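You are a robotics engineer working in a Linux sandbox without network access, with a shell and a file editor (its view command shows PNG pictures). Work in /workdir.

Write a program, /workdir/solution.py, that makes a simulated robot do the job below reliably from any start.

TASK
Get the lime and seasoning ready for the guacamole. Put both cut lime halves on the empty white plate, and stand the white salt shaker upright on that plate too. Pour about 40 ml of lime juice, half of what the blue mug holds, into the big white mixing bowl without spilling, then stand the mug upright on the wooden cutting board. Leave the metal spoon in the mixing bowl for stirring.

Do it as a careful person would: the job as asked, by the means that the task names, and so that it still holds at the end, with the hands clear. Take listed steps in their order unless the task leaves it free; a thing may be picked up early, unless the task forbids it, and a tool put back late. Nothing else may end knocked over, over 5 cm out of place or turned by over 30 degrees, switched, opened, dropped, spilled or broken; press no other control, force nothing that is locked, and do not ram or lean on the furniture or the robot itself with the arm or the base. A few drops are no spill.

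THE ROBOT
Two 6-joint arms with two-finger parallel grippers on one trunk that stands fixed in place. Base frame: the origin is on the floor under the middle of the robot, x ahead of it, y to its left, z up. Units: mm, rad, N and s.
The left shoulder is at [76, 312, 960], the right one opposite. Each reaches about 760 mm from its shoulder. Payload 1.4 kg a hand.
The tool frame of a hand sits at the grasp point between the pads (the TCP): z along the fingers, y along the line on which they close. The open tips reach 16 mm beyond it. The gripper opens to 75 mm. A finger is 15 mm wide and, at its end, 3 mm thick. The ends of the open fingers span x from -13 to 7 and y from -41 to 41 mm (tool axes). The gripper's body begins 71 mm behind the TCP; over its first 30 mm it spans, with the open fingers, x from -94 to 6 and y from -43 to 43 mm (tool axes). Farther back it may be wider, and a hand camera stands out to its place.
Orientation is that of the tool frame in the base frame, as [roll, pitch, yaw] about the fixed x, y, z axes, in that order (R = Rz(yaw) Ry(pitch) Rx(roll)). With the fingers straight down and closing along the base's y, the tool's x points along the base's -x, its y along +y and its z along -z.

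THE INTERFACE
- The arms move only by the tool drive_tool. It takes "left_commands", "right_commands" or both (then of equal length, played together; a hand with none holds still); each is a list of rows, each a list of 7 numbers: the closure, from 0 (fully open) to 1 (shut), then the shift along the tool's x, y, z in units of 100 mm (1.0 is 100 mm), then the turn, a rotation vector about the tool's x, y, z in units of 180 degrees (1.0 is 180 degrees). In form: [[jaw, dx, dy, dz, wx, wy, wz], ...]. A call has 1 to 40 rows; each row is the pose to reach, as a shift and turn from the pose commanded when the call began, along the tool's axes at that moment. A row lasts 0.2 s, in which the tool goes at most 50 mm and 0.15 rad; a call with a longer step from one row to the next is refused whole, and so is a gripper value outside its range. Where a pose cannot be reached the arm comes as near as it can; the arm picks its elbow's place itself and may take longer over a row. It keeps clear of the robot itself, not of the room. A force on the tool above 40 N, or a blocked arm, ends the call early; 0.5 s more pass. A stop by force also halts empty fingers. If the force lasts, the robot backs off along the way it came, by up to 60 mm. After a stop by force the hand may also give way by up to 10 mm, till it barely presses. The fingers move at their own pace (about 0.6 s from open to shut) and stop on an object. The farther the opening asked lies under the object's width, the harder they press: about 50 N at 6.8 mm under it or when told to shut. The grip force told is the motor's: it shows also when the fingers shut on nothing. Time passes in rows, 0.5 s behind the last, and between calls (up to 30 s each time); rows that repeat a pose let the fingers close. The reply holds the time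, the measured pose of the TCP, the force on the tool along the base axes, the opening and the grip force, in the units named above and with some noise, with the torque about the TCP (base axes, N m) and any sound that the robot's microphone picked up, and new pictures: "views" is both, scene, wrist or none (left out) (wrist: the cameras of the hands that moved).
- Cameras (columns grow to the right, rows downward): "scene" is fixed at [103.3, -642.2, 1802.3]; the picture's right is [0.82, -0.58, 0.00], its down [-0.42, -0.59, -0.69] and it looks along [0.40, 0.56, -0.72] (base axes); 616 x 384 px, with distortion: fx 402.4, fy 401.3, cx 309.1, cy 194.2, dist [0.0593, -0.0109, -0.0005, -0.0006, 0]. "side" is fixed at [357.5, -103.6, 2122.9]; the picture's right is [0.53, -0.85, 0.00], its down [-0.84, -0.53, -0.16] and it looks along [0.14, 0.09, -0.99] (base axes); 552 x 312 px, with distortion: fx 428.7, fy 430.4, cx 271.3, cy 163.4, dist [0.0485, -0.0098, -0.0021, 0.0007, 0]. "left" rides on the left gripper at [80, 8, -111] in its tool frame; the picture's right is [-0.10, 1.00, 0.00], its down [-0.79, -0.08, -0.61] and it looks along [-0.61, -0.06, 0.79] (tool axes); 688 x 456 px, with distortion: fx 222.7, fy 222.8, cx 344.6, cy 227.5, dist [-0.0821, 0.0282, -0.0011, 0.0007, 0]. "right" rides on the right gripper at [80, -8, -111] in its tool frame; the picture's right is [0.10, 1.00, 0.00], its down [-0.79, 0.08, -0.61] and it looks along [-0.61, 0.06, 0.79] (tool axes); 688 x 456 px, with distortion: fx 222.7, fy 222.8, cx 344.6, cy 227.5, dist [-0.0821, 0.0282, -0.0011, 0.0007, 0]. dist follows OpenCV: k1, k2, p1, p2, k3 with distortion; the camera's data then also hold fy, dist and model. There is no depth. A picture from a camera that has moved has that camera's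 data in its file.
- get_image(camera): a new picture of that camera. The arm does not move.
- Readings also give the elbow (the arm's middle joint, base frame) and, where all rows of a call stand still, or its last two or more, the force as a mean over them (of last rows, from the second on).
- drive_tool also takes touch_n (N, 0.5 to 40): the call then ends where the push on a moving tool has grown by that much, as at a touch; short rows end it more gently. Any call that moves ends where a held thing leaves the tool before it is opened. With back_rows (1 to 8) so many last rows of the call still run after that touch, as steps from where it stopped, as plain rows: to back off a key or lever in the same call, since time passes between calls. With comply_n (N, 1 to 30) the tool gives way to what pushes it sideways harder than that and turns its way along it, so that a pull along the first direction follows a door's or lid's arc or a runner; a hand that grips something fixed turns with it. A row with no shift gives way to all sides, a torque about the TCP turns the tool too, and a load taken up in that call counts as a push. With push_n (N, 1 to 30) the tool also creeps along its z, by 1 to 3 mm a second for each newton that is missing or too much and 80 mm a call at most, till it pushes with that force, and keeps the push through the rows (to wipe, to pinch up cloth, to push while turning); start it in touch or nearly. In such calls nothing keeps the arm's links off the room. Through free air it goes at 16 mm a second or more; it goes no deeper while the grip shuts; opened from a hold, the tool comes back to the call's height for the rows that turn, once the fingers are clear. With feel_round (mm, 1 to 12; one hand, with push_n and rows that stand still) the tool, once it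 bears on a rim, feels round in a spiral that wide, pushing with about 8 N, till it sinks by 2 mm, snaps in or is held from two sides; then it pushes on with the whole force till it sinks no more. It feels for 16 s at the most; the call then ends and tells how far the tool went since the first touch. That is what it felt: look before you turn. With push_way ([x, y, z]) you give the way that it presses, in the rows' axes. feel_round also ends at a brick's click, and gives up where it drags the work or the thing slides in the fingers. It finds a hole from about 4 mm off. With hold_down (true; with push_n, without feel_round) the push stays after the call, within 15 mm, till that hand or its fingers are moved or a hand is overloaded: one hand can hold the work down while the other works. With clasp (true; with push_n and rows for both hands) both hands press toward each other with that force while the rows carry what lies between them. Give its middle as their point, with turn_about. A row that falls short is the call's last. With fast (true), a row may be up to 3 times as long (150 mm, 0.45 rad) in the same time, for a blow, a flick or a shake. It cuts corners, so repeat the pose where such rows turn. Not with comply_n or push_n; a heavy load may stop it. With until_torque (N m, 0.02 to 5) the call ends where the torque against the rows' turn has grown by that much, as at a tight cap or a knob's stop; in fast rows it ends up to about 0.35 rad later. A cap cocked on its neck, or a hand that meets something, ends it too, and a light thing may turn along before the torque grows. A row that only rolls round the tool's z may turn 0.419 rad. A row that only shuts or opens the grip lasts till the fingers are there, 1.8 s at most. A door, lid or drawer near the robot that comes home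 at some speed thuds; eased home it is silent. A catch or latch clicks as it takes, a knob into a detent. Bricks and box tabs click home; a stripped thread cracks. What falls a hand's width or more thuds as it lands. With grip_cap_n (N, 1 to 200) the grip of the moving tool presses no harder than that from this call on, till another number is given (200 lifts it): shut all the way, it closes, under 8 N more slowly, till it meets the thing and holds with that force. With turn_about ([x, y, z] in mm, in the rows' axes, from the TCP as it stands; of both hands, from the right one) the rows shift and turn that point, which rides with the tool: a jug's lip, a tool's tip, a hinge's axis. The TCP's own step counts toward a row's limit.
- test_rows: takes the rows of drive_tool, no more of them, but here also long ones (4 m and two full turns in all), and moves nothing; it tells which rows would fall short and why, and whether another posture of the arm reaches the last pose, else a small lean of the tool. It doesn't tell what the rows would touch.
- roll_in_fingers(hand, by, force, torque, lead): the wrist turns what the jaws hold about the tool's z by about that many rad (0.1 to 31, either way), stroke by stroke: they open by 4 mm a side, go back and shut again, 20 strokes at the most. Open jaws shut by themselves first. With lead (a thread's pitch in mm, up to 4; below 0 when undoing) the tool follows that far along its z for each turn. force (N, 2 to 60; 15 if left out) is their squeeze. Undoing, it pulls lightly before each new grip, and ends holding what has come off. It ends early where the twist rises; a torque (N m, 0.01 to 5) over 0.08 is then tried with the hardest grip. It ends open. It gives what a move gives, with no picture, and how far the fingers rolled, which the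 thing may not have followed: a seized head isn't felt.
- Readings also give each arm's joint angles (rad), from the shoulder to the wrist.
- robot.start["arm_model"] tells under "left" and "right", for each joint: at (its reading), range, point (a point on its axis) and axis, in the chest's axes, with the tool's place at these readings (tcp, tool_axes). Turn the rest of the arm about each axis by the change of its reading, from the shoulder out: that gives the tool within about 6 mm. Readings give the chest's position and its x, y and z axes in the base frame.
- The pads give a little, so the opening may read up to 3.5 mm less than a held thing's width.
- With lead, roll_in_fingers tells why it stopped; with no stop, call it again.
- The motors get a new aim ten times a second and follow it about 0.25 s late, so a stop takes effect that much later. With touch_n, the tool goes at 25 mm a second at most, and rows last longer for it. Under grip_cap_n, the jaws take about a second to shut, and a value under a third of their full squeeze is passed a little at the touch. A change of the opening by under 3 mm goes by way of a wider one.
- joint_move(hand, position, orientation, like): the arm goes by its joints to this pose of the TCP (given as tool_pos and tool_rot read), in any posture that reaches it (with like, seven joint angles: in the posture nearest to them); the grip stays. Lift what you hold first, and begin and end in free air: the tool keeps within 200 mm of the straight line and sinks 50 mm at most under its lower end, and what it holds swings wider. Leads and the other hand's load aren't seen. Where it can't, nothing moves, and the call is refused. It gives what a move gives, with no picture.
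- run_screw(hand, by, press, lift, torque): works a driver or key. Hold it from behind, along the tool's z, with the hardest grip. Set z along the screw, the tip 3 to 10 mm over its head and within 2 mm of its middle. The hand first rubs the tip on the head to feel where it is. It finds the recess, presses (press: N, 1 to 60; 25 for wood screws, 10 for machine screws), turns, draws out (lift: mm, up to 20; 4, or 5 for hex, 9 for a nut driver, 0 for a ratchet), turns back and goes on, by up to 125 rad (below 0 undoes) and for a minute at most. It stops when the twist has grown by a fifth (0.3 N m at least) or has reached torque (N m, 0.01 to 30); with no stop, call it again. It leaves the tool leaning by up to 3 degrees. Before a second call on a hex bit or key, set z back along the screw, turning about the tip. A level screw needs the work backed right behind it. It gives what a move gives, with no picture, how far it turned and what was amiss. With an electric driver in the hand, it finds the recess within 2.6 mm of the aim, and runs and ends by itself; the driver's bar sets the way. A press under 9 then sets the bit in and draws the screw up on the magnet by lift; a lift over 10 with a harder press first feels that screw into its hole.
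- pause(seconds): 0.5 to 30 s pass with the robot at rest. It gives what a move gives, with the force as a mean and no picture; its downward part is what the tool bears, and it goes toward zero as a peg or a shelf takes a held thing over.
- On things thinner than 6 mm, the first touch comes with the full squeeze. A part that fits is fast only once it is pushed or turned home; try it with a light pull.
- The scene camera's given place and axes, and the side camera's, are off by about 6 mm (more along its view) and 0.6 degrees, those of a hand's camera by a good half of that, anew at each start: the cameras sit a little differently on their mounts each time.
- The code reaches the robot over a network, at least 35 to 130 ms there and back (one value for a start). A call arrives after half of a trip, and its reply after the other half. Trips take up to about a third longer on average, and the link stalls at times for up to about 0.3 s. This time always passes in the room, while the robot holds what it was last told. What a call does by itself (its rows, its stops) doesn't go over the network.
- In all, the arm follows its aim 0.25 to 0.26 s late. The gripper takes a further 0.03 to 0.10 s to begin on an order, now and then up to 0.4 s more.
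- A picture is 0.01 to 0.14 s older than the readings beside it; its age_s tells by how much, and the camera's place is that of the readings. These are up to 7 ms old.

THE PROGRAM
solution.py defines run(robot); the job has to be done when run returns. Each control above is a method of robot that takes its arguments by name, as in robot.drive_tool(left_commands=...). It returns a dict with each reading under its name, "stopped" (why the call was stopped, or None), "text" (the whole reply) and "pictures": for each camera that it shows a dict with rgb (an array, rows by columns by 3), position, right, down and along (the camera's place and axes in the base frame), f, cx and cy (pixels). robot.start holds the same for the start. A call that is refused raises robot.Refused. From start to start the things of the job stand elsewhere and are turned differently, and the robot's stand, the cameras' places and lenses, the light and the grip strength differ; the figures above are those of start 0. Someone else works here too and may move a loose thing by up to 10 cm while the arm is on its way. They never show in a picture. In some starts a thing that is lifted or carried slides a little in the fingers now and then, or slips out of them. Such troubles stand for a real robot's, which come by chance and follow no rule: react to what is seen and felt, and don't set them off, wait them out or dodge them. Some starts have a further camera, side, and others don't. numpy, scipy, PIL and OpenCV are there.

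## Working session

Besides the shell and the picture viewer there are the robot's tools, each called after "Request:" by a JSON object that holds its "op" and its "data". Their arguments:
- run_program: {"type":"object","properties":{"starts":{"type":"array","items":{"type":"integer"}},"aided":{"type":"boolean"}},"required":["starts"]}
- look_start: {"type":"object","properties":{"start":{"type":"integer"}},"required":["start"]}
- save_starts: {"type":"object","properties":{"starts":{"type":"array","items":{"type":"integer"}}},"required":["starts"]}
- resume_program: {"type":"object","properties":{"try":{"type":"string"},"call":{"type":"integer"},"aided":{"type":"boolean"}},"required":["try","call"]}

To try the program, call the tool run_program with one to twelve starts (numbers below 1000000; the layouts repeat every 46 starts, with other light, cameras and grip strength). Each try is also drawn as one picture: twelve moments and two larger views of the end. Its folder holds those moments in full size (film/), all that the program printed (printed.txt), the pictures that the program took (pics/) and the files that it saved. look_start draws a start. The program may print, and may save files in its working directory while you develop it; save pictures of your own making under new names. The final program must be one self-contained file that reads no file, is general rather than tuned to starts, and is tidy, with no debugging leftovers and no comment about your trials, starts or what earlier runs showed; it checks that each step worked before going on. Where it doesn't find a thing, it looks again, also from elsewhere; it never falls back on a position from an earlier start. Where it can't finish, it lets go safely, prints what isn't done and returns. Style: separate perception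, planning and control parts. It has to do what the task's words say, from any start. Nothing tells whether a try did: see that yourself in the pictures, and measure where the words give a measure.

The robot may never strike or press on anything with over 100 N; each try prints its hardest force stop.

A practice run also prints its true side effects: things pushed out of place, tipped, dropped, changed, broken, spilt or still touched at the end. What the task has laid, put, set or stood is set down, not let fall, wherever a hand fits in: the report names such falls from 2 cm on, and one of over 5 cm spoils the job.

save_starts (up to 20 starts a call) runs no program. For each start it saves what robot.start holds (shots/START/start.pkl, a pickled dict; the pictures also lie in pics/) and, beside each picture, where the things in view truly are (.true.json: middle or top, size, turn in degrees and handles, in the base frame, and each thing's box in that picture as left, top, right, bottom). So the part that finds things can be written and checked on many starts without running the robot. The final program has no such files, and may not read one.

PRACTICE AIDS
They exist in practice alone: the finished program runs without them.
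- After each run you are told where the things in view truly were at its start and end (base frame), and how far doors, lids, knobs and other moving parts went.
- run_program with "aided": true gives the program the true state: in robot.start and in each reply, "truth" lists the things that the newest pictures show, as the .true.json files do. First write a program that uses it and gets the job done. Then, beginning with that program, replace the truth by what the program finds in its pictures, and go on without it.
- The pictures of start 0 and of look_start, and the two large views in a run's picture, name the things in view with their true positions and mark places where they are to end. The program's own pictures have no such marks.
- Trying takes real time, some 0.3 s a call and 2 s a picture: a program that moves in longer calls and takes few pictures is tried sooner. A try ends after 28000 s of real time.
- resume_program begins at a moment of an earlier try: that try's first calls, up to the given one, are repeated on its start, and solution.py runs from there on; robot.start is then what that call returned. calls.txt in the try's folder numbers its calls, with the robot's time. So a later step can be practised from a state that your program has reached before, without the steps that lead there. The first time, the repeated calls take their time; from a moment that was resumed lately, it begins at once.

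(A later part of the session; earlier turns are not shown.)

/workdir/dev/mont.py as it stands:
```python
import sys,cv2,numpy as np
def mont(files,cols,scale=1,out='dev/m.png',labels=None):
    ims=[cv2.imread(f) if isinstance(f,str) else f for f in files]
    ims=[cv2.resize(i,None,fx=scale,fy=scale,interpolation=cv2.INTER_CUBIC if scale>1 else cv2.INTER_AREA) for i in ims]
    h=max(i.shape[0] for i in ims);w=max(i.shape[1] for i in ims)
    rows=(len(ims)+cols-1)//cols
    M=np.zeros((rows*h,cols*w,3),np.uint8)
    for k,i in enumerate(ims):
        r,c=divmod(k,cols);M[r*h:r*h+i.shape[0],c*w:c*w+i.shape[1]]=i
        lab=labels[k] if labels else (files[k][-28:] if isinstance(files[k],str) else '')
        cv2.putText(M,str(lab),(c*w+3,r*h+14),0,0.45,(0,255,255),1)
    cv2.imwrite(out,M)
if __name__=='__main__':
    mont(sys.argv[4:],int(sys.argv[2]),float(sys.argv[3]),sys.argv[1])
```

View /workdir/dev/m.png

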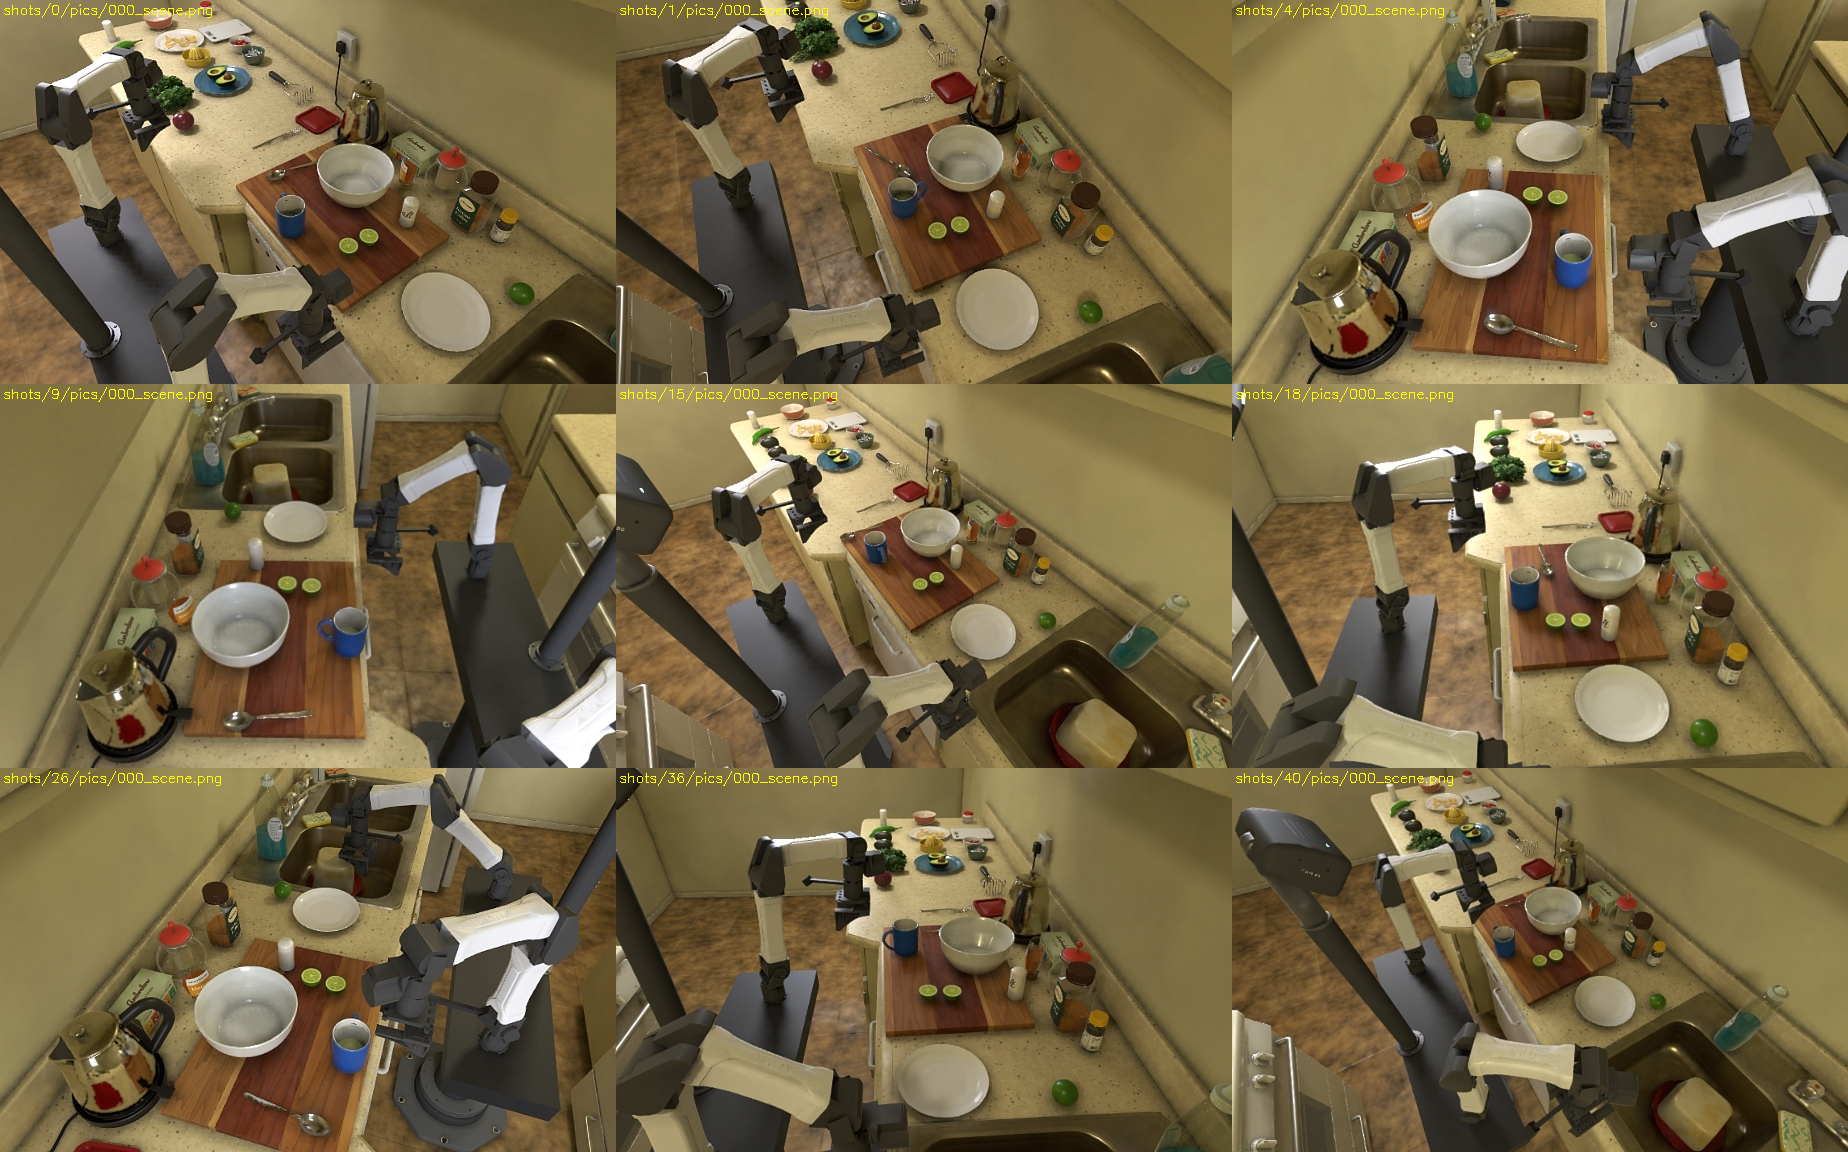

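View /workdir/dev/m2.png

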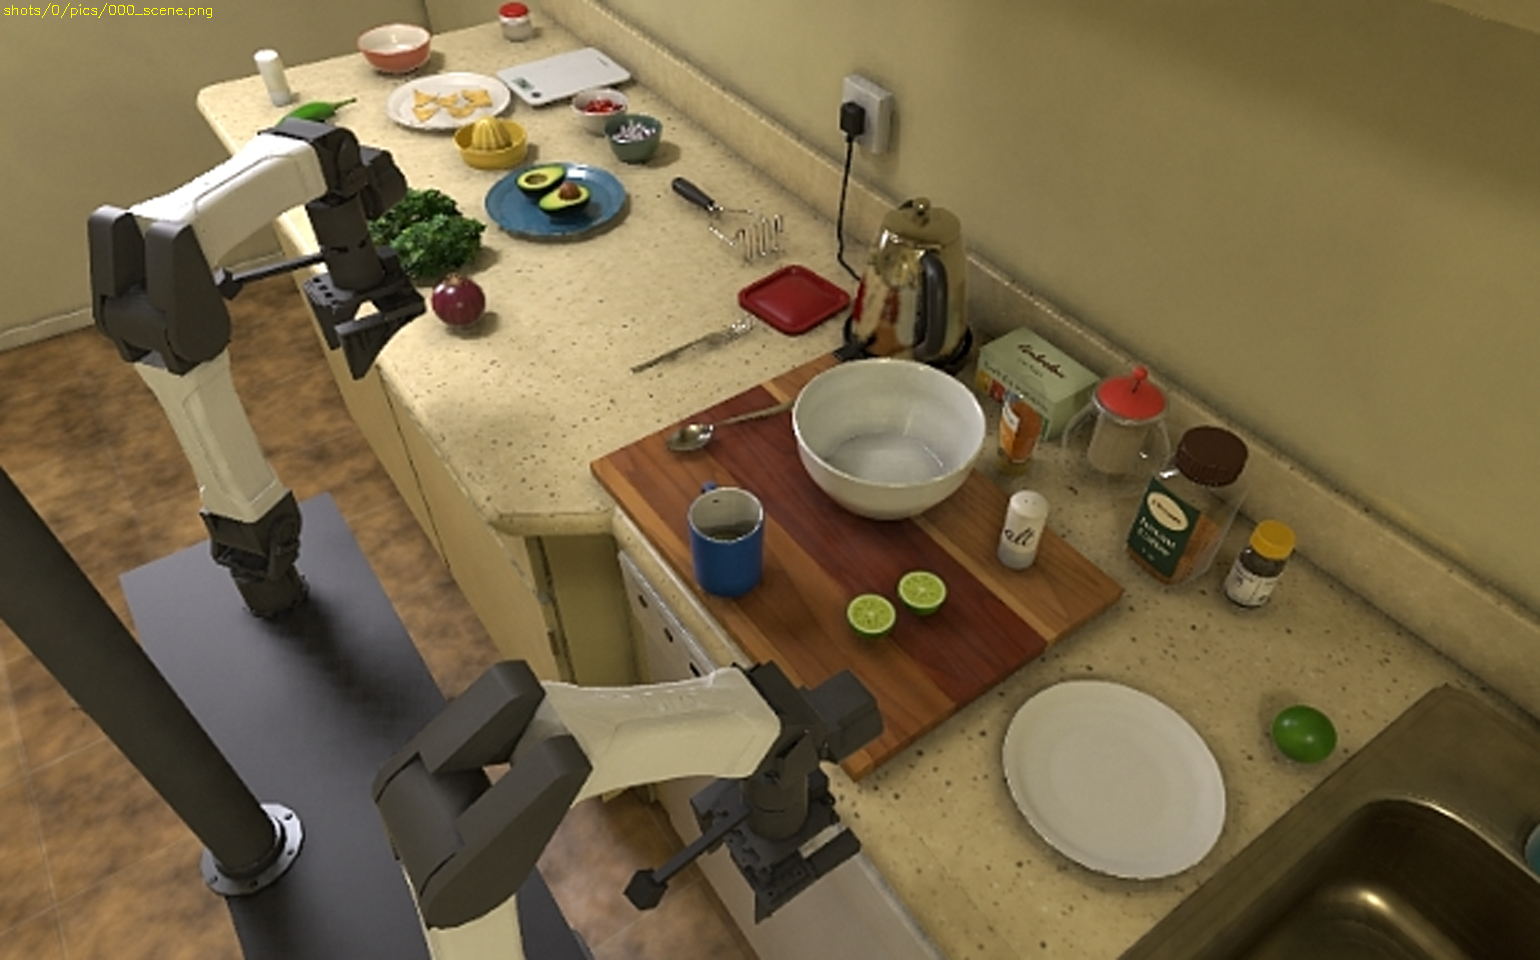

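View /workdir/dev/m3.png

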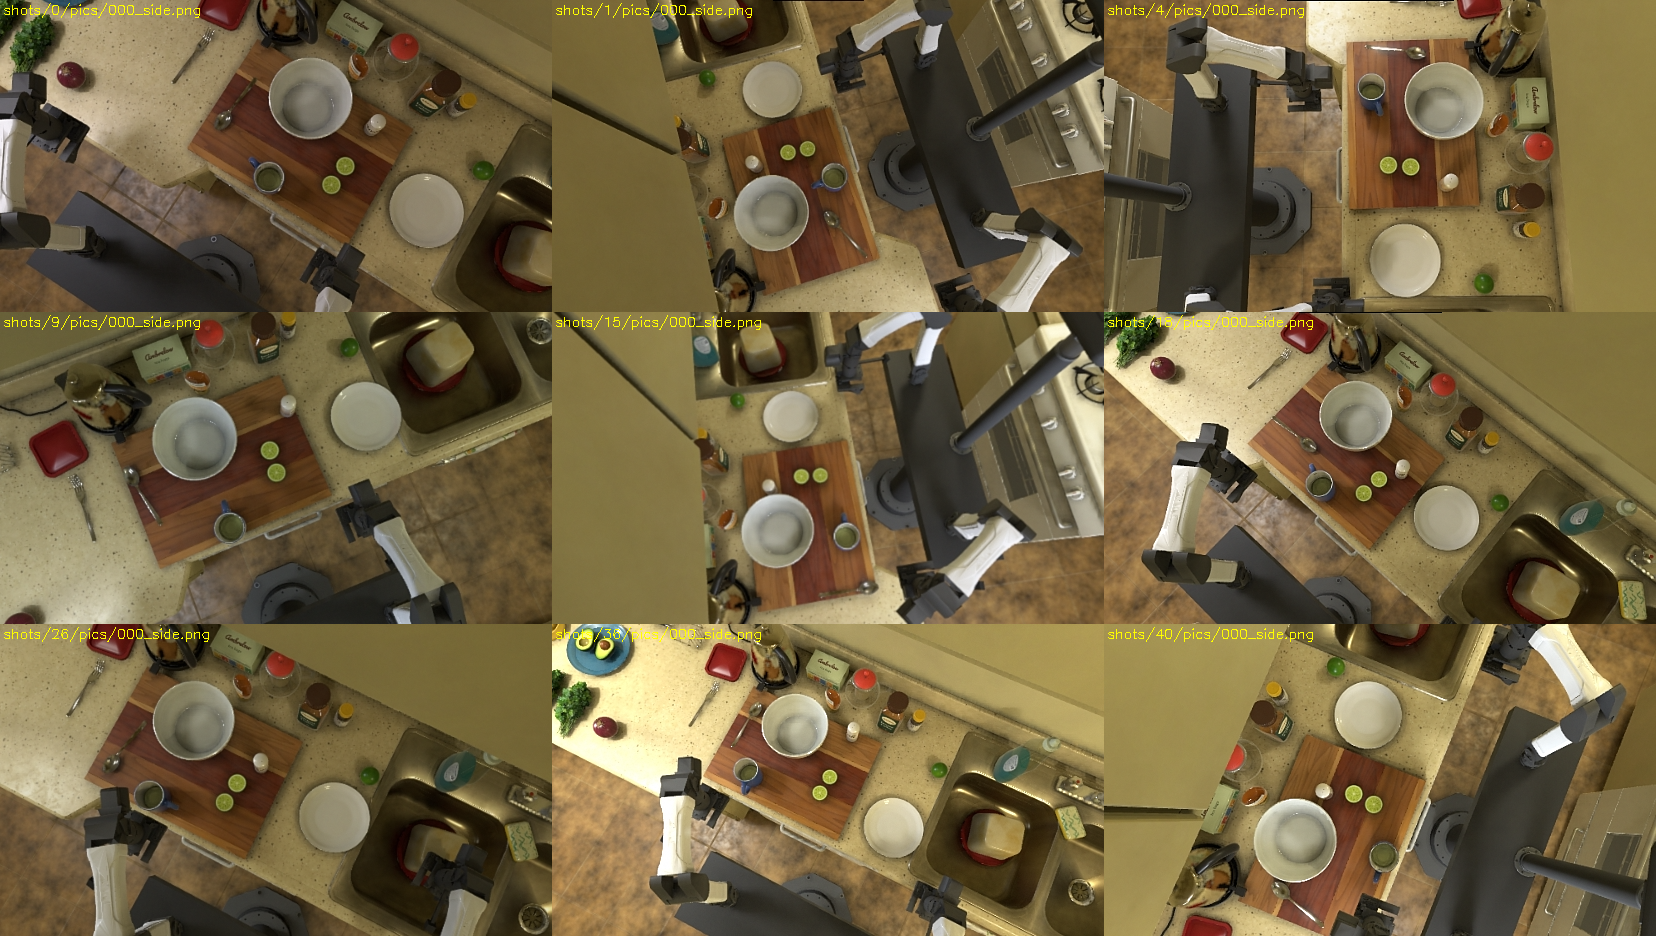

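```bash
cd /workdir; cat > dev/summ2.py <<'E'
import json,pickle,glob,numpy as np,os
np.set_printoptions(precision=2,suppress=True,linewidth=200)
for s in range(50):
    st=pickle.load(open(f'shots/{s}/start.pkl','rb'))
    P=st['pictures']
    print(s,st['left_tool_pos'],st['right_tool_pos'],st['chest position'][2],'sc',P['scene']['position'].round(),P['scene']['rgb'].shape[:2],round(P['scene']['f']),'sd',P['side']['position'].round(),P['side']['rgb'].shape[:2],round(P['side']['f']),'h',P['left']['rgb'].shape[:2],P['left']['f'],P['right']['f'])
E
python3 dev/summ2.py
```

```text
0 [238.9, 462.1, 1034.0] [305.9, -298.2, 884.0] 960.1 sc [ 103. -642. 1802.] (384, 616) 402 sd [ 358. -104. 2123.] (312, 552) 429 h (456, 688) 222.7 222.7
1 [238.4, 461.7, 1034.4] [308.0, -299.9, 884.8] 959.9 sc [ 334. -527. 1880.] (384, 616) 390 sd [ 579.  168. 2082.] (312, 552) 356 h (456, 688) 222.7 222.7
2 [237.3, 462.4, 1033.9] [306.4, -299.0, 884.2] 959.9 sc [  67. -468. 1905.] (384, 616) 503 sd [ 329.  296. 2075.] (312, 552) 393 h (456, 688) 222.7 222.7
3 [236.6, 463.3, 1034.6] [307.0, -300.1, 884.8] 960.0 sc [ 152. -492. 1975.] (384, 616) 422 sd [ 411.   78. 2150.] (312, 552) 418 h (456, 688) 222.7 222.7
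4 [308.5, 302.1, 885.0] [397.4, -300.2, 884.2] 959.9 sc [ 566.  823. 1714.] (384, 616) 419 sd [ 571. -111. 2053.] (312, 552) 384 h (456, 688) 222.7 222.7
5 [237.4, 463.6, 1034.5] [307.7, -298.3, 884.6] 959.9 sc [ 111. -438. 1936.] (384, 616) 477 sd [ 315.  253. 2077.] (312, 552) 408 h (456, 688) 222.7 222.7
6 [234.3, 461.3, 1033.9] [305.7, -300.1, 884.2] 960.0 sc [-150. -862. 1939.] (384, 616) 509 sd [ 542.   78. 2138.] (312, 552) 388 h (456, 688) 222.7 222.7
7 [238.1, 462.8, 1032.9] [306.2, -298.3, 884.4] 960.0 sc [ -51. -401. 1861.] (384, 616) 482 sd [ 365.  -34. 2128.] (312, 552) 429 h (456, 688) 222.7 222.7
8 [235.9, 462.2, 1034.1] [307.5, -298.1, 884.5] 960.0 sc [ 227. -835. 1707.] (384, 616) 364 sd [ 329.  137. 2134.] (312, 552) 429 h (456, 688) 222.7 222.7
9 [237.9, 461.5, 1034.2] [307.0, -302.6, 884.6] 959.9 sc [ 538.  698. 1842.] (384, 616) 462 sd [ 429.  -51. 2134.] (312, 552) 429 h (456, 688) 222.7 222.7
10 [236.7, 463.3, 1034.3] [306.6, -301.2, 884.6] 959.9 sc [  21.  993. 1898.] (384, 616) 504 sd [ 174. -119. 2051.] (312, 552) 368 h (456, 688) 222.7 222.7
11 [295.7, 376.3, 885.9] [305.9, -300.6, 884.4] 960.0 sc [ 420. -686. 1905.] (384, 616) 390 sd [ 297.  -92. 2103.] (312, 552) 429 h (456, 688) 222.7 222.7
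12 [237.7, 462.4, 1032.8] [306.8, -298.8, 884.6] 960.0 sc [ 411.  622. 1914.] (384, 616) 491 sd [ 299. -267. 2102.] (312, 552) 429 h (456, 688) 222.7 222.7
13 [236.9, 462.5, 1034.5] [306.2, -300.3, 884.7] 960.0 sc [ 298.  557. 1931.] (384, 616) 499 sd [ 523. -146. 2127.] (312, 552) 277 h (456, 688) 222.7 222.7
14 [238.0, 461.3, 1034.1] [307.0, -302.3, 884.6] 959.9 sc [ 236. -698. 1862.] (384, 616) 373 sd [ 454.  252. 2118.] (312, 552) 381 h (456, 688) 222.7 222.7
15 [240.5, 463.7, 1034.9] [303.5, -299.7, 884.2] 959.8 sc [ 136. -505. 1769.] (384, 616) 315 sd [ 536.  369. 2034.] (312, 552) 326 h (456, 688) 222.7 222.7
16 [236.7, 463.4, 1034.6] [308.2, -299.6, 884.4] 960.1 sc [-120. -548. 1740.] (384, 616) 408 sd [ 371. -108. 2144.] (312, 552) 429 h (456, 688) 222.7 222.7
17 [237.7, 461.9, 1034.0] [305.8, -299.5, 883.9] 960.2 sc [  98. -703. 1724.] (384, 616) 389 sd [ 332.  216. 2096.] (312, 552) 429 h (456, 688) 222.7 222.7
18 [238.3, 461.3, 1034.2] [306.4, -299.8, 884.1] 960.0 sc [ 398. -644. 1720.] (384, 616) 438 sd [ 357.    2. 2095.] (312, 552) 376 h (456, 688) 222.7 222.7
19 [235.5, 458.8, 1034.6] [306.9, -298.8, 884.6] 960.0 sc [   5.  925. 1984.] (384, 616) 472 sd [ 587.  -55. 2146.] (312, 552) 380 h (456, 688) 222.7 222.7
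20 [292.3, 377.4, 885.8] [306.6, -300.2, 884.7] 960.0 sc [-158. -577. 2208.] (384, 616) 509 sd [ 259. -104. 2126.] (312, 552) 429 h (456, 688) 222.7 222.7
21 [237.0, 462.8, 1034.4] [308.6, -300.3, 884.9] 960.1 sc [ 211. -815. 1681.] (384, 616) 397 sd [ 434.   -6. 2145.] (312, 552) 429 h (456, 688) 222.7 222.7
22 [236.8, 462.3, 1034.3] [306.0, -300.3, 884.2] 960.2 sc [ -25.  436. 1891.] (384, 616) 435 sd [ 307. -161. 2043.] (312, 552) 328 h (456, 688) 222.7 222.7
23 [238.1, 461.3, 1034.3] [308.1, -298.7, 884.8] 959.9 sc [ 112. -676. 1583.] (384, 616) 338 sd [ 390. -100. 2055.] (312, 552) 348 h (456, 688) 222.7 222.7
24 [236.3, 458.7, 1034.5] [302.7, -300.3, 884.6] 959.9 sc [  80.  628. 1766.] (384, 616) 331 sd [ 453. -294. 2038.] (312, 552) 378 h (456, 688) 222.7 222.7
25 [236.5, 462.9, 1034.7] [306.5, -299.7, 884.0] 959.8 sc [ 355. -581. 1960.] (384, 616) 402 sd [ 325.  177. 2109.] (312, 552) 418 h (456, 688) 222.7 222.7
26 [237.2, 462.8, 1034.4] [497.8, -302.4, 874.8] 959.8 sc [ 309.  978. 1768.] (384, 616) 431 sd [ 396.  149. 2146.] (312, 552) 423 h (456, 688) 222.7 222.7
27 [306.3, 300.6, 884.6] [305.9, -297.8, 884.2] 960.1 sc [  73.  638. 1790.] (384, 616) 469 sd [ 446.  -50. 2094.] (312, 552) 319 h (456, 688) 222.7 222.7
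28 [237.8, 461.7, 1034.3] [306.2, -298.7, 884.6] 960.2 sc [ 349.  676. 1848.] (384, 616) 488 sd [ 567. -118. 2155.] (312, 552) 283 h (456, 688) 222.7 222.7
29 [236.5, 463.3, 1034.4] [307.1, -299.8, 882.7] 960.1 sc [-204. -575. 2158.] (384, 616) 509 sd [ 609. -333. 2106.] (312, 552) 389 h (456, 688) 222.7 222.7
30 [236.7, 463.6, 1034.7] [306.0, -300.3, 884.5] 959.9 sc [ 102.  644. 1771.] (384, 616) 324 sd [ 456.   51. 2139.] (312, 552) 421 h (456, 688) 222.7 222.7
31 [237.9, 461.0, 1034.2] [305.7, -299.8, 884.2] 959.9 sc [ 434.  940. 2093.] (384, 616) 509 sd [ 268.   95. 2095.] (312, 552) 429 h (456, 688) 222.7 222.7
32 [292.1, 376.9, 884.1] [303.1, -300.1, 884.5] 960.0 sc [  -66. -1350.  2107.] (384, 616) 509 sd [ 436.   69. 2123.] (312, 552) 429 h (456, 688) 222.7 222.7
33 [235.9, 463.3, 1034.0] [306.4, -302.3, 884.4] 960.0 sc [ 198.  672. 1809.] (384, 616) 509 sd [ 467. -305. 2119.] (312, 552) 408 h (456, 688) 222.7 222.7
34 [236.3, 462.6, 1034.4] [306.4, -298.2, 884.4] 960.0 sc [ 119.  989. 1954.] (384, 616) 494 sd [ 401.   -9. 2089.] (312, 552) 429 h (456, 688) 222.7 222.7
35 [302.6, 300.2, 891.2] [308.8, -298.2, 884.9] 959.9 sc [  543. -1060.  1778.] (384, 616) 509 sd [ 381.  344. 2066.] (312, 552) 407 h (456, 688) 222.7 222.7
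36 [249.2, 471.8, 1026.6] [302.4, -300.3, 884.2] 960.0 sc [ 414. -698. 1655.] (384, 616) 421 sd [ 310.   48. 2088.] (312, 552) 341 h (456, 688) 222.7 222.7
37 [306.0, 300.2, 884.0] [308.0, -301.5, 884.3] 960.0 sc [  51.  446. 1836.] (384, 616) 509 sd [ 250. -106. 2015.] (312, 552) 332 h (456, 688) 222.7 222.7
38 [237.6, 462.1, 1034.3] [306.4, -300.4, 884.5] 959.9 sc [ 526.  839. 1677.] (384, 616) 509 sd [ 178.    4. 2074.] (312, 552) 421 h (456, 688) 222.7 222.7
39 [236.8, 463.9, 1034.3] [305.7, -300.4, 884.4] 960.1 sc [ 490. -526. 1919.] (384, 616) 394 sd [ 489.  188. 2086.] (312, 552) 379 h (456, 688) 222.7 222.7
40 [302.9, 298.0, 1031.4] [236.7, -463.0, 1034.7] 960.1 sc [ 106. -607. 1839.] (384, 616) 314 sd [ 437.   53. 2119.] (312, 552) 406 h (456, 688) 222.7 222.7
41 [236.0, 459.0, 1035.0] [307.1, -300.6, 884.4] 960.0 sc [ 125.  758. 1656.] (384, 616) 509 sd [ 462.  -95. 2109.] (312, 552) 277 h (456, 688) 222.7 222.7
42 [236.6, 463.5, 1034.7] [307.2, -299.5, 884.7] 959.9 sc [  69. -454. 1941.] (384, 616) 467 sd [ 315.  223. 2100.] (312, 552) 394 h (456, 688) 222.7 222.7
43 [238.0, 463.9, 1035.0] [305.7, -299.0, 884.3] 960.0 sc [  28.  413. 1875.] (384, 616) 394 sd [ 406.  -18. 2064.] (312, 552) 372 h (456, 688) 222.7 222.7
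44 [236.7, 462.8, 1034.5] [306.3, -300.5, 884.4] 959.7 sc [ 192.  629. 1835.] (384, 616) 509 sd [ 604.  133. 2125.] (312, 552) 357 h (456, 688) 222.7 222.7
45 [236.8, 462.7, 1034.0] [306.6, -300.1, 884.5] 959.9 sc [  90. -575. 1848.] (384, 616) 386 sd [ 402.   90. 2132.] (312, 552) 429 h (456, 688) 222.7 222.7
46 [239.0, 461.8, 1034.1] [306.3, -302.8, 884.5] 959.8 sc [ 212. -682. 1825.] (384, 616) 405 sd [ 142.   47. 2061.] (312, 552) 369 h (456, 688) 222.7 222.7
47 [238.3, 461.7, 1034.6] [307.8, -300.0, 885.0] 959.8 sc [ -50. -538. 1630.] (384, 616) 345 sd [ 346.  -46. 2069.] (312, 552) 377 h (456, 688) 222.7 222.7
48 [238.0, 461.8, 1032.7] [306.3, -297.9, 884.4] 959.8 sc [ 261. -566. 1932.] (384, 616) 431 sd [ 530.   82. 2139.] (312, 552) 383 h (456, 688) 222.7 222.7
49 [237.2, 462.5, 1034.3] [307.2, -302.5, 884.6] 960.0 sc [  62.  770. 2151.] (384, 616) 428 sd [ 601.  116. 2148.] (312, 552) 364 h (456, 688) 222.7 222.7
```

```bash
cd /workdir; python3 - <<'E'
import json,glob,collections
d=collections.defaultdict(list)
for f in glob.glob('shots/*/pics/*.true.json'):
    for t in json.load(open(f))['things']:
        d[t['name']].append((f.split('/')[1],t))
for n,l in d.items():
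    l.sort(key=lambda a:int(a[0]))
    sizes=collections.Counter(tuple(t.get('size',[])) for s,t in l)
    print(n,len(l),sizes.most_common(4),l[0][0],{k:v for k,v in l[0][1].items() if k in('centre','top','foot_top_z')})
E
```

```text
lime half 480 [((51.0, 51.0, 27.0), 480)] 0 {'centre': [618.0, -184.0, 948.0], 'foot_top_z': [935.0, 962.0]}
side plate 480 [((117.0, 117.0), 240), ((200.0, 197.0, 20.0), 240)] 0 {'top': [637.0, -434.0, 921.0]}
salt shaker 240 [((40.0, 40.0, 91.0), 240)] 0 {'centre': [752.0, -193.0, 980.0], 'foot_top_z': [935.0, 1026.0]}
mug 240 [((116.0, 78.0, 95.0), 240)] 0 {'centre': [480.0, -12.0, 982.0], 'foot_top_z': [935.0, 1030.0]}
mixing bowl 240 [((220.0, 220.0, 96.0), 240)] 0 {'centre': [710.0, -10.0, 983.0], 'foot_top_z': [935.0, 1031.0]}
cutting board 432 [((340.0, 480.0), 232), ((377.0, 515.0, 20.0), 200)] 0 {'top': [624.0, -40.0, 935.0]}
spoon 240 [((189.0, 39.0, 18.0), 240)] 0 {'centre': [612.0, 166.0, 944.0], 'foot_top_z': [935.0, 953.0]}
red onion 188 [((75.0, 75.0, 65.0), 188)] 0 {'centre': [430.0, 600.0, 948.0], 'foot_top_z': [915.0, 980.0]}
dishwasher start button 236 [((), 236)] 0 {'centre': [412.0, 10.0, 825.0]}
cilantro bunch 164 [((202.0, 56.0, 75.0), 164)] 0 {'centre': [429.0, 747.0, 953.0], 'foot_top_z': [915.0, 990.0]}
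dishwasher power button 228 [((), 228)] 0 {'centre': [412.0, 70.0, 825.0]}
dishwasher door 196 [((), 196)] 0 {'centre': [443.0, -178.0, 524.0]}
cutlery drawer 192 [((), 192)] 0 {'centre': [517.0, 565.0, 752.0]}
fork 28 [((195.0, 25.0, 22.0), 28)] 11 {'centre': [715.0, 405.0, 926.0], 'foot_top_z': [915.0, 937.0]}
food tub 24 [((150.0, 150.0, 112.0), 24)] 18 {'centre': [672.0, -455.0, 835.0], 'foot_top_z': [779.0, 891.0]}
red plate 16 [((210.0, 210.0, 17.0), 16)] 18 {'centre': [670.0, -455.0, 771.0], 'foot_top_z': [762.0, 779.0]}
yellow sponge 4 [((), 4)] 26 {'centre': [738.0, -462.0, 930.0]}
whole lime 4 [((54.0, 54.0, 52.0), 4)] 26 {'centre': [712.0, -10.0, 941.0], 'foot_top_z': [915.0, 967.0]}
dish soap bottle 4 [((112.0, 67.0, 262.0), 4)] 26 {'centre': [821.0, -210.0, 1049.0], 'foot_top_z': [918.0, 1180.0]}
dish towel 12 [((), 12)] 18 {'centre': [352.0, -551.0, 555.0]}
kettle switch 4 [((), 4)] 40 {'centre': [707.0, 388.0, 953.0]}
```

```bash
cd /workdir; cat > dev/k0.py <<'E'
import pickle,numpy as np
from scipy.spatial.transform import Rotation as Ro
np.set_printoptions(precision=3,suppress=True,linewidth=200)
def home(m,q0):
    P=np.array(m['point'],float);A=np.array(m['axis'],float);at=np.array(m['at'])
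    R=np.eye(3);t=np.zeros(3);PP=[];AA=[]
    for i in range(7):
        PP.append(R@P[i]+t);AA.append(R@A[i])
        if i==2: continue
        Ri=Ro.from_rotvec(A[i]/np.linalg.norm(A[i])*(q0[i]-at[i])).as_matrix()
        t=R@(P[i]-Ri@P[i])+t;R=R@Ri
    return np.array(PP),np.array(AA),R@np.array(m['tcp'])+t,R@np.array(m['tool_axes']).T
for s in (0,4,26):
    st=pickle.load(open(f'shots/{s}/start.pkl','rb'))
    for h in('left','right'):
        P,A,t,R=home(st['arm_model'][h],[0,0,0,np.pi/2,0,np.pi/2,0])
        print(s,h);print(np.c_[P,A][[0,1,3,4,5,6]]);print(t,R.round(3).tolist())
E
python3 dev/k0.py
```

```text
0 left
[[ 60.    300.    -40.9     0.      0.     -1.   ]
 [ 80.042 299.951  -0.      0.      1.      0.   ]
 [ 79.948 299.961 263.97    0.      1.      0.   ]
 [324.91  299.947 323.987   0.      1.      0.   ]
 [398.9   299.949 363.549  -0.      0.      1.   ]
 [434.116 300.006 324.081  -1.     -0.     -0.   ]]
[565.154 300.017 280.079] [[0.0, -0.0, 1.0], [0.0, 1.0, 0.0], [-1.0, 0.0, 0.0]]
0 right
[[  60.    -300.     -40.9      0.       0.       1.   ]
 [  80.    -299.956    0.      -0.       1.       0.   ]
 [  79.978 -299.959  263.992   -0.       1.       0.   ]
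 [ 324.979 -300.009  323.983   -0.       1.       0.   ]
 [ 399.007 -300.019  363.531    0.       0.      -1.   ]
 [ 434.281 -299.96   324.007    1.      -0.       0.   ]]
[ 565.251 -300.05   280.016] [[0.0, 0.0, 1.0], [0.0, 1.0, -0.0], [-1.0, 0.0, 0.0]]
4 left
[[ 60.    300.    -40.9     0.      0.     -1.   ]
 [ 80.    299.988   0.      0.      1.      0.   ]
 [ 79.995 299.99  263.966   0.      1.      0.   ]
 [325.011 299.984 323.991   0.      1.      0.   ]
 [399.02  299.956 363.451  -0.      0.      1.   ]
 [434.32  300.025 323.999  -1.      0.     -0.   ]]
[565.271 299.921 279.93 ] [[0.0, 0.0, 1.0], [-0.0, 1.0, -0.0], [-1.0, -0.0, 0.0]]
4 right
[[  60.    -300.     -40.9      0.       0.       1.   ]
 [  80.    -299.937    0.      -0.       1.       0.   ]
 [  80.03  -299.968  263.949   -0.       1.       0.   ]
 [ 325.013 -300.008  323.974   -0.       1.       0.   ]
 [ 399.041 -299.982  363.523   -0.      -0.      -1.   ]
 [ 434.314 -299.937  323.998    1.       0.      -0.   ]]
[ 565.285 -299.991  280.004] [[-0.0, -0.0, 1.0], [-0.0, 1.0, 0.0], [-1.0, -0.0, -0.0]]
26 left
[[ 60.    300.    -40.9     0.      0.     -1.   ]
 [ 79.961 300.006  -0.      0.      1.      0.   ]
 [ 79.984 299.919 263.977   0.      1.      0.   ]
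 [325.002 300.021 323.998   0.      1.      0.   ]
 [399.009 299.953 363.474   0.      0.      1.   ]
 [434.304 299.946 323.985  -1.     -0.      0.   ]]
[565.239 299.992 279.987] [[-0.0, -0.0, 1.0], [-0.0, 1.0, 0.0], [-1.0, -0.0, -0.0]]
26 right
[[  60.    -300.     -40.9      0.       0.       1.   ]
 [  80.    -300.02    -0.      -0.       1.       0.   ]
 [  79.997 -299.985  263.952   -0.       1.       0.   ]
 [ 325.017 -299.974  324.04    -0.       1.      -0.   ]
 [ 398.997 -300.014  363.505    0.       0.      -1.   ]
 [ 434.318 -299.954  324.044    1.       0.       0.   ]]
[ 565.321 -299.961  280.05 ] [[0.0, -0.0, 1.0], [-0.0, 1.0, 0.0], [-1.0, 0.0, 0.0]]
```

```bash
cd /workdir; python3 dev/mont.py dev/m.png 2 1.4 shots/0/pics/000_left.png shots/0/pics/000_right.png shots/26/pics/000_left.png shots/26/pics/000_right.png
```

```text
(no output)
```

View /workdir/dev/m.png

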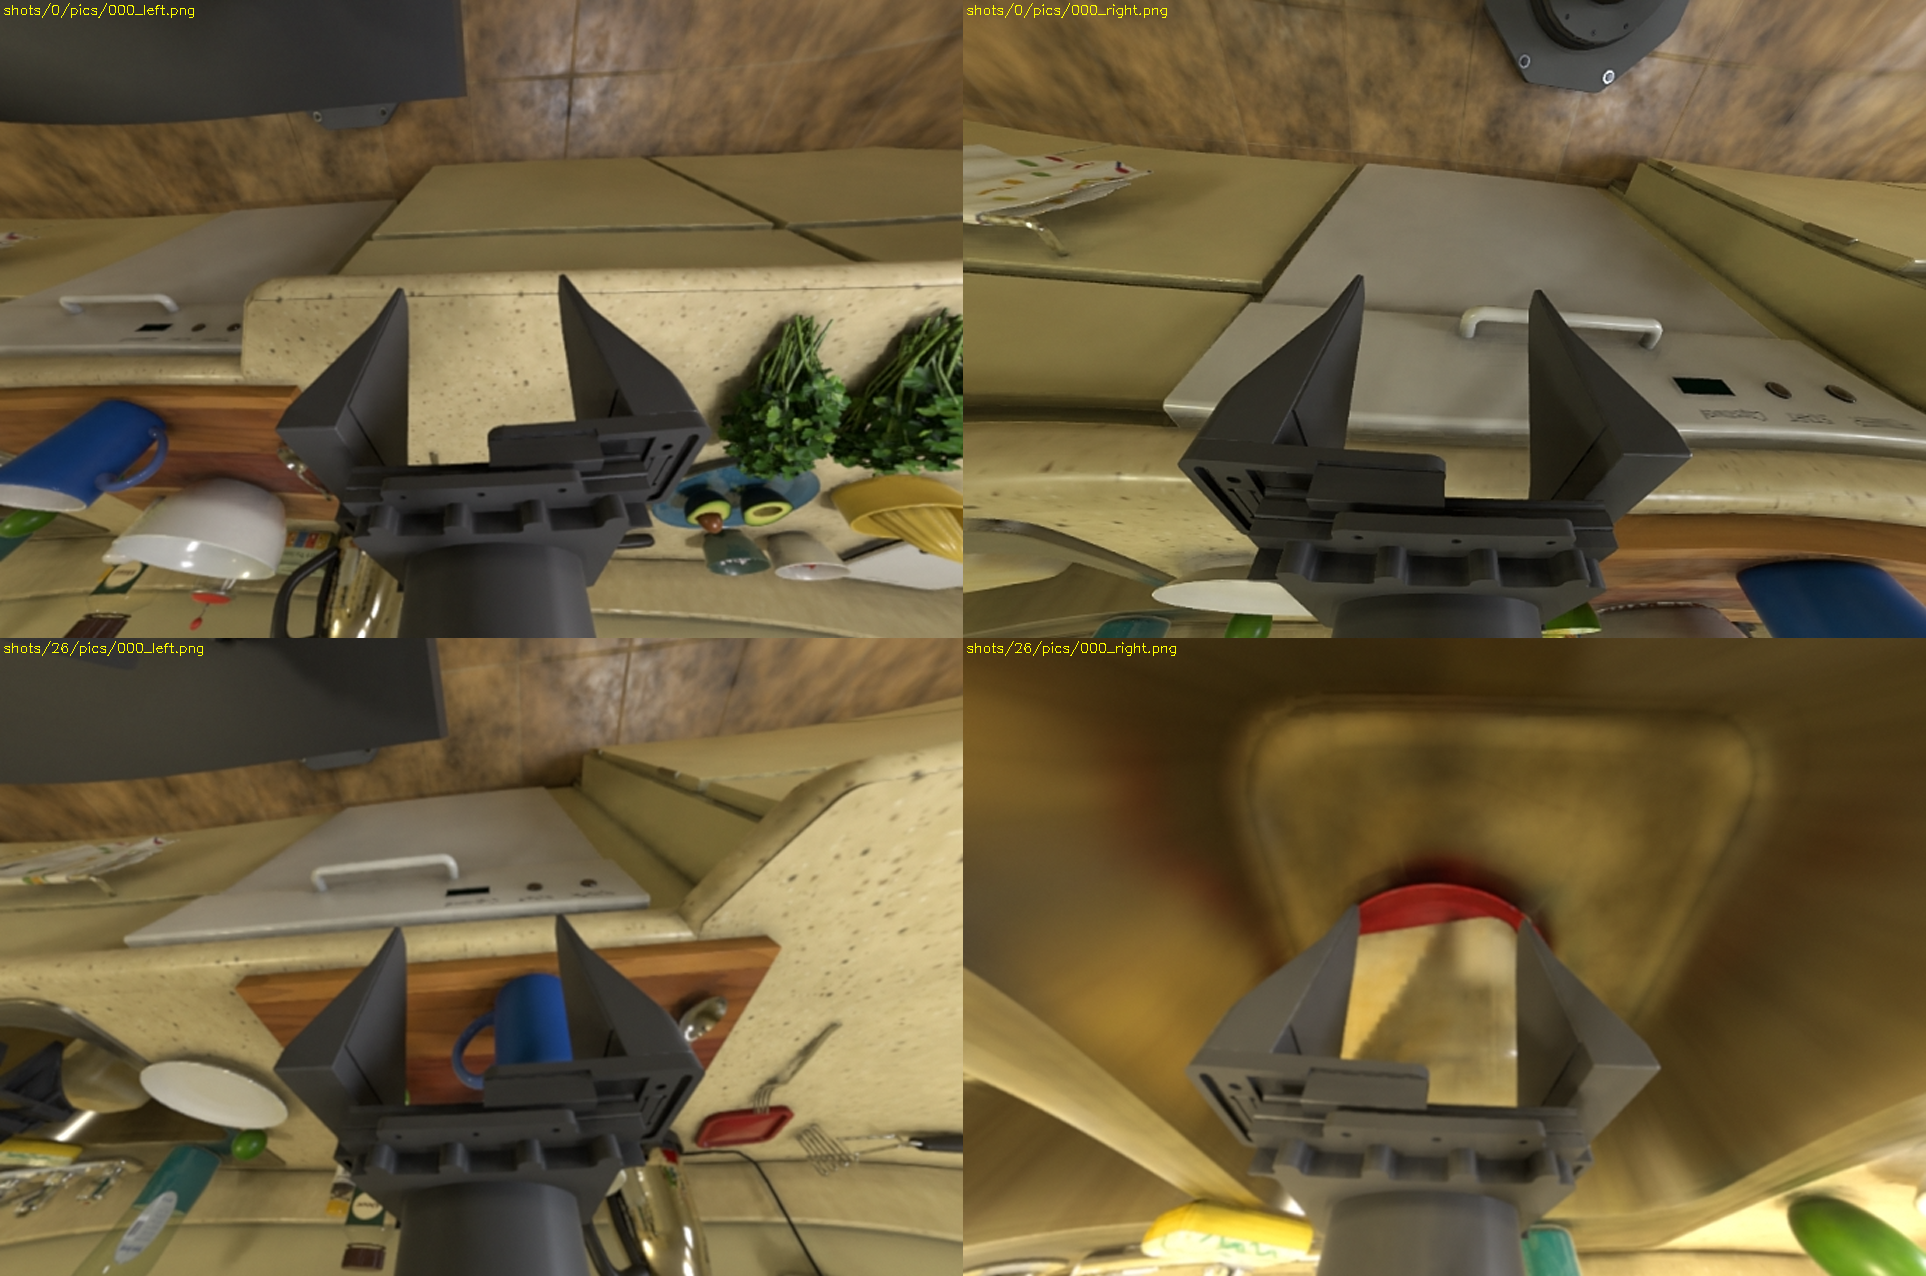

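```bash
cd /workdir; cat > dev/base.py <<'E'
import numpy as np, pickle, time
from scipy.spatial.transform import Rotation as Ro
np.set_printoptions(precision=2,suppress=True,linewidth=200)
def rv(v): return Ro.from_rotvec(v).as_matrix()
def logr(R): return Ro.from_matrix(R).as_rotvec()
def Rz(a): return rv([0,0,a])
def Ry(a): return rv([0,a,0])
def Rx(a): return rv([a,0,0])
DOWN=np.diag([-1.,1,-1])
D=np.pi/180
def toolR(az,pitch,roll=0,side=0):
    """az: heading; pitch: lean forward from straight down; roll about the tool z"""
    return Rz(az)@Rx(side)@Ry(-pitch)@DOWN@Rz(roll)
BASE={'left':np.array([60,300,960.]),'right':np.array([60,-300,960.])}
L1,L2,L3,L4,OFF=264.,np.hypot(245,60),74.,166.3,44.
BEND=np.arctan2(60,245)
LO=np.array([-2.583,-1.536,0.035,-1.536,0.035,-2.059]);HI=np.array([3.019,2.059,3.054,1.536,3.107,2.059])
def ik(hand,p,R):
    p=np.asarray(p,float);R=np.asarray(R,float)
    sg=1 if hand=='right' else -1
    x,z=R[...,0],R[...,2]
    w=p-L4*z-OFF*x-BASE[hand]
    az=np.arctan2(w[...,1],w[...,0])
    e=np.stack([np.cos(az),np.sin(az),0*az],-1);n=np.stack([-np.sin(az),np.cos(az),0*az],-1)
    zl=(z*n).sum(-1);el=np.arctan2(z[...,2],(z*e).sum(-1))
    r=np.hypot(w[...,0],w[...,1])-20-L3*np.cos(el);h=w[...,2]-L3*np.sin(el)
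    d=np.hypot(r,h)
    c=np.clip((d*d-L1**2-L2**2)/(2*L1*L2),-1,1);b=np.arccos(c)
    a1=np.arctan2(h,r)+np.arctan2(L2*np.sin(b),L1+L2*np.cos(b))
    q2=np.pi/2-a1;q3=b+BEND;q4=a1-b-BEND-el
    up=np.stack([-np.sin(el)*e[...,0],-np.sin(el)*e[...,1],np.cos(el)],-1)
    y0=np.cross(z,-up)
    q6=np.arctan2((x*y0).sum(-1),-(x*up).sum(-1))
    q=np.stack([sg*az,q2,q3,q4,np.pi/2-sg*np.arcsin(np.clip(zl,-1,1)),sg*q6],-1)
    return q,L1+L2-d
def fk(hand,q):
    sg=1 if hand=='right' else -1
    R=Rz(sg*q[0]);p=BASE[hand]+R@[20,0,0];pts=[p]
    R=R@Ry(q[1]);p=p+R@[0,0,264];pts.append(p)
    R=R@Ry(q[2]-np.pi/2);p=p+R@[245,0,60];pts.append(p)
    R=R@Ry(q[3]);p=p+R@[74,0,0];pts.append(p)
    R=R@Rz(-sg*(q[4]-np.pi/2))@Rx(sg*q[5]);p=p+R@[L4,0,-OFF]
    return p,R@np.array([[0,0,1],[0,1,0],[-1,0,0.]]),pts
def pose(r,h): return np.array(r[h+'_tool_pos']),Ro.from_euler('xyz',r[h+'_tool_rot']).as_matrix()
def joints(r,h): return np.array(r[h+'_joint angles'])[[0,1,3,4,5,6]]
class Bot:
    def __init__(s,robot):
        s.robot=robot;s.r=robot.start;s.log=[]
        s.cmd={h:pose(s.r,h) for h in BASE};s.jaw={h:0. for h in BASE}
    def rec(s,r,tag=''):
        s.r=r;s.log.append((tag,r,dict(s.cmd)));return r
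    def save(s): pickle.dump(s.log,open('log.pkl','wb'))
    def go(s,h,p,R=None,jaw=None,step=30,astep=0.12,hold=1,views='none',tag='',**kw):
        p0,R0=s.cmd[h];p=np.array(p0 if p is None else p,float);R=R0 if R is None else R
        if jaw is not None:s.jaw[h]=jaw
        w=logr(R0.T@R);d=R0.T@(p-p0)
        n=int(max(1,np.ceil(np.linalg.norm(d)/step),np.ceil(np.linalg.norm(w)/astep)))
        if n+hold>40:
            s.go(h,(p+p0)/2,R0@rv(w/2),jaw,step,astep,0,**kw);return s.go(h,p,R,jaw,step,astep,hold,views,tag,**kw)
        rows=[[s.jaw[h],*(d*min(1,k/n)/100),*(w*min(1,k/n)/np.pi)] for k in range(1,n+1+hold)]
        r=s.robot.drive_tool(**{h+'_commands':[[float(v) for v in x] for x in rows]},views=views,**kw)
        s.cmd[h]=(p,R);pm,Rm=pose(r,h)
        print(f"{tag} t={r['t']} {h} at {pm} err {pm-p} {logr(Rm@R.T)/D} F {r[h+'_force']} T {r[h+'_torque']} w {r[h+'_width']} g {r[h+'_gripper_force']} stop {r['stopped']}")
        if r['stopped']: s.cmd[h]=(pm,Rm);print(r['text'])
        return s.rec(r,tag)
    def pic(s,cam,tag=''):
        return s.rec(s.robot.get_image(camera=cam),tag)
E
cat > dev/k1.py <<'E'
from base import *
for s in (0,4,26,40):
    st=pickle.load(open(f'../shots/{s}/start.pkl','rb'))
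    for h in BASE:
        p,R=pose(st,h);q=joints(st,h);p2,R2,_=fk(h,q)
        print(h,p-p2,logr(R@R2.T)/D,ik(h,p,R)[0]-q)
rng=np.random.default_rng(0)
for h in BASE:
  for k in range(3):
    q=rng.uniform([-1,0,.5,-1,.5,-2],[1,1,2,1,2.6,2]);p,R,_=fk(h,q);print(ik(h,p,R)[0]-q)
for pitch in range(0,100,10):
    o=[]
    for z in (940,1000,1060,1120):
        xs=np.arange(200,900,2.);R=toolR(0,pitch*D)
        q,m=ik('right',np.c_[xs,xs*0-300,xs*0+z],np.tile(R,(len(xs),1,1)))
        ok=(m>3)&(q>LO).all(1)&(q<HI).all(1)
        o.append((xs[ok].min()-60,xs[ok].max()-60))
    print(pitch,np.array(o).tolist())
E
cd dev; python3 k1.py
```

```text
left [ 0.19  0.2  -0.02] [-0.01  0.03 -0.02] [-0.  0. -0.  0.  0. -0.]
right [ 0.11  0.15 -0.02] [-0.01  0.04 -0.08] [ 0.  0. -0.  0.  0.  0.]
left [-0.04  0.1  -0.25] [0.02 0.09 0.09] [-0.  0. -0.  0.  0.  0.]
right [-0.14 -0.1  -0.12] [-0.01  0.09 -0.02] [-0.  0. -0.  0.  0.  0.]
left [-0.   -0.01  0.24] [-0.05 -0.03  0.03] [-0.  0. -0.  0. -0. -0.]
right [-0.29 -0.33 -0.17] [-0.02  0.03 -0.02] [-0. -0.  0. -0.  0. -0.]
left [-0.13 -0.12 -0.33] [ 0.01  0.09 -0.03] [0. 0. 0. 0. 0. 0.]
right [ 0.14 -0.2   0.19] [-0.12 -0.03  0.02] [ 0. -0. -0. -0.  0.  0.]
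[-0.  0. -0.  0.  0.  0.]
[ 0.  0. -0.  0.  0.  0.]
[-0. -0.  0.  0.  0.  0.]
[-0. -0.  0. -0.  0.  0.]
[ 0.  0. -0.  0.  0.  0.]
[ 0. -0.  0. -0. -0.  0.]Traceback (most recent call last):
  File "/workdir/dev/k1.py", line 17, in <module>
    o.append((xs[ok].min()-60,xs[ok].max()-60))
              ~~~~~~~~~~^^
    return umr_minimum(a, axis, None, out, keepdims, initial, where)
ValueError: zero-size array to reduction operation minimum which has no identity
```

```bash
cd /workdir/dev; sed -i 's/o.append((xs\[ok\].min()-60,xs\[ok\].max()-60))/o.append((xs[ok].min()-60,xs[ok].max()-60) if ok.any() else (0,0))/' k1.py; python3 k1.py | tail -10
```

```text
0 [[140.0, 424.0], [140.0, 354.0], [0.0, 0.0], [0.0, 0.0]]
10 [[140.0, 480.0], [140.0, 434.0], [172.0, 334.0], [0.0, 0.0]]
20 [[140.0, 524.0], [140.0, 490.0], [140.0, 436.0], [0.0, 0.0]]
30 [[140.0, 570.0], [140.0, 538.0], [140.0, 494.0], [148.0, 432.0]]
40 [[140.0, 616.0], [140.0, 586.0], [140.0, 546.0], [140.0, 492.0]]
50 [[140.0, 660.0], [140.0, 634.0], [140.0, 600.0], [140.0, 552.0]]
60 [[160.0, 700.0], [140.0, 678.0], [140.0, 648.0], [140.0, 608.0]]
70 [[202.0, 732.0], [168.0, 716.0], [142.0, 692.0], [142.0, 658.0]]
80 [[304.0, 758.0], [210.0, 746.0], [166.0, 726.0], [158.0, 698.0]]
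90 [[342.0, 772.0], [238.0, 766.0], [210.0, 752.0], [168.0, 730.0]]
```

```bash
cd /workdir; cat > dev/e1.py <<'E'
def run(robot):
    b=Bot(robot)
    print(robot.start['truth'])
    b.go('right',[300,-300,980],toolR(0,10*D))
    b.go('right',[380,-250,1120],toolR(0,50*D))
    b.go('left',[330,330,1120],toolR(0,40*D))
    b.go('right',[400,-40,1150],toolR(35*D,60*D),views='both',tag='a')
    b.go('left',[330,130,1150],toolR(-55*D,75*D),views='both',tag='b')
    b.go('left',[260,60,1150],toolR(-55*D,85*D),views='wrist',tag='c')
    b.go('right',None,toolR(35*D,60*D),jaw=1,hold=4);b.pic('left')
    b.go('right',None,toolR(35*D,60*D,80*D),jaw=0,hold=4);b.pic('left')
    b.go('right',None,toolR(35*D,60*D,-80*D),jaw=0,hold=4);b.pic('left')
    b.go('right',None,toolR(35*D,60*D),jaw=0,hold=4)
    b.go('left',[330,330,1120],toolR(0,40*D))
    b.go('right',[500,-20,1100],toolR(33*D,45*D),views='both',tag='mug')
    b.go('right',[520,0,1080],toolR(33*D,45*D),views='wrist',tag='mug')
    b.go('right',[560,-180,1060],toolR(14*D,50*D),views='wrist',tag='lime')
    b.go('right',[660,-200,1060],toolR(10*D,65*D),views='wrist',tag='salt')
    b.go('right',[600,-420,1060],toolR(-12*D,55*D),views='wrist',tag='plate')
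    b.go('left',[590,180,1060],toolR(-12*D,55*D),views='wrist',tag='spoon')
    b.go('left',[590,180,1130],toolR(-12*D,65*D))
    b.go('left',[640,50,1130],toolR(-23*D,75*D),views='both',tag='bowl')
    print(b.r['text']);print(b.r['truth'])
    b.save()
E
cat dev/base.py dev/e1.py > solution.py
```

```text
(no output)
```

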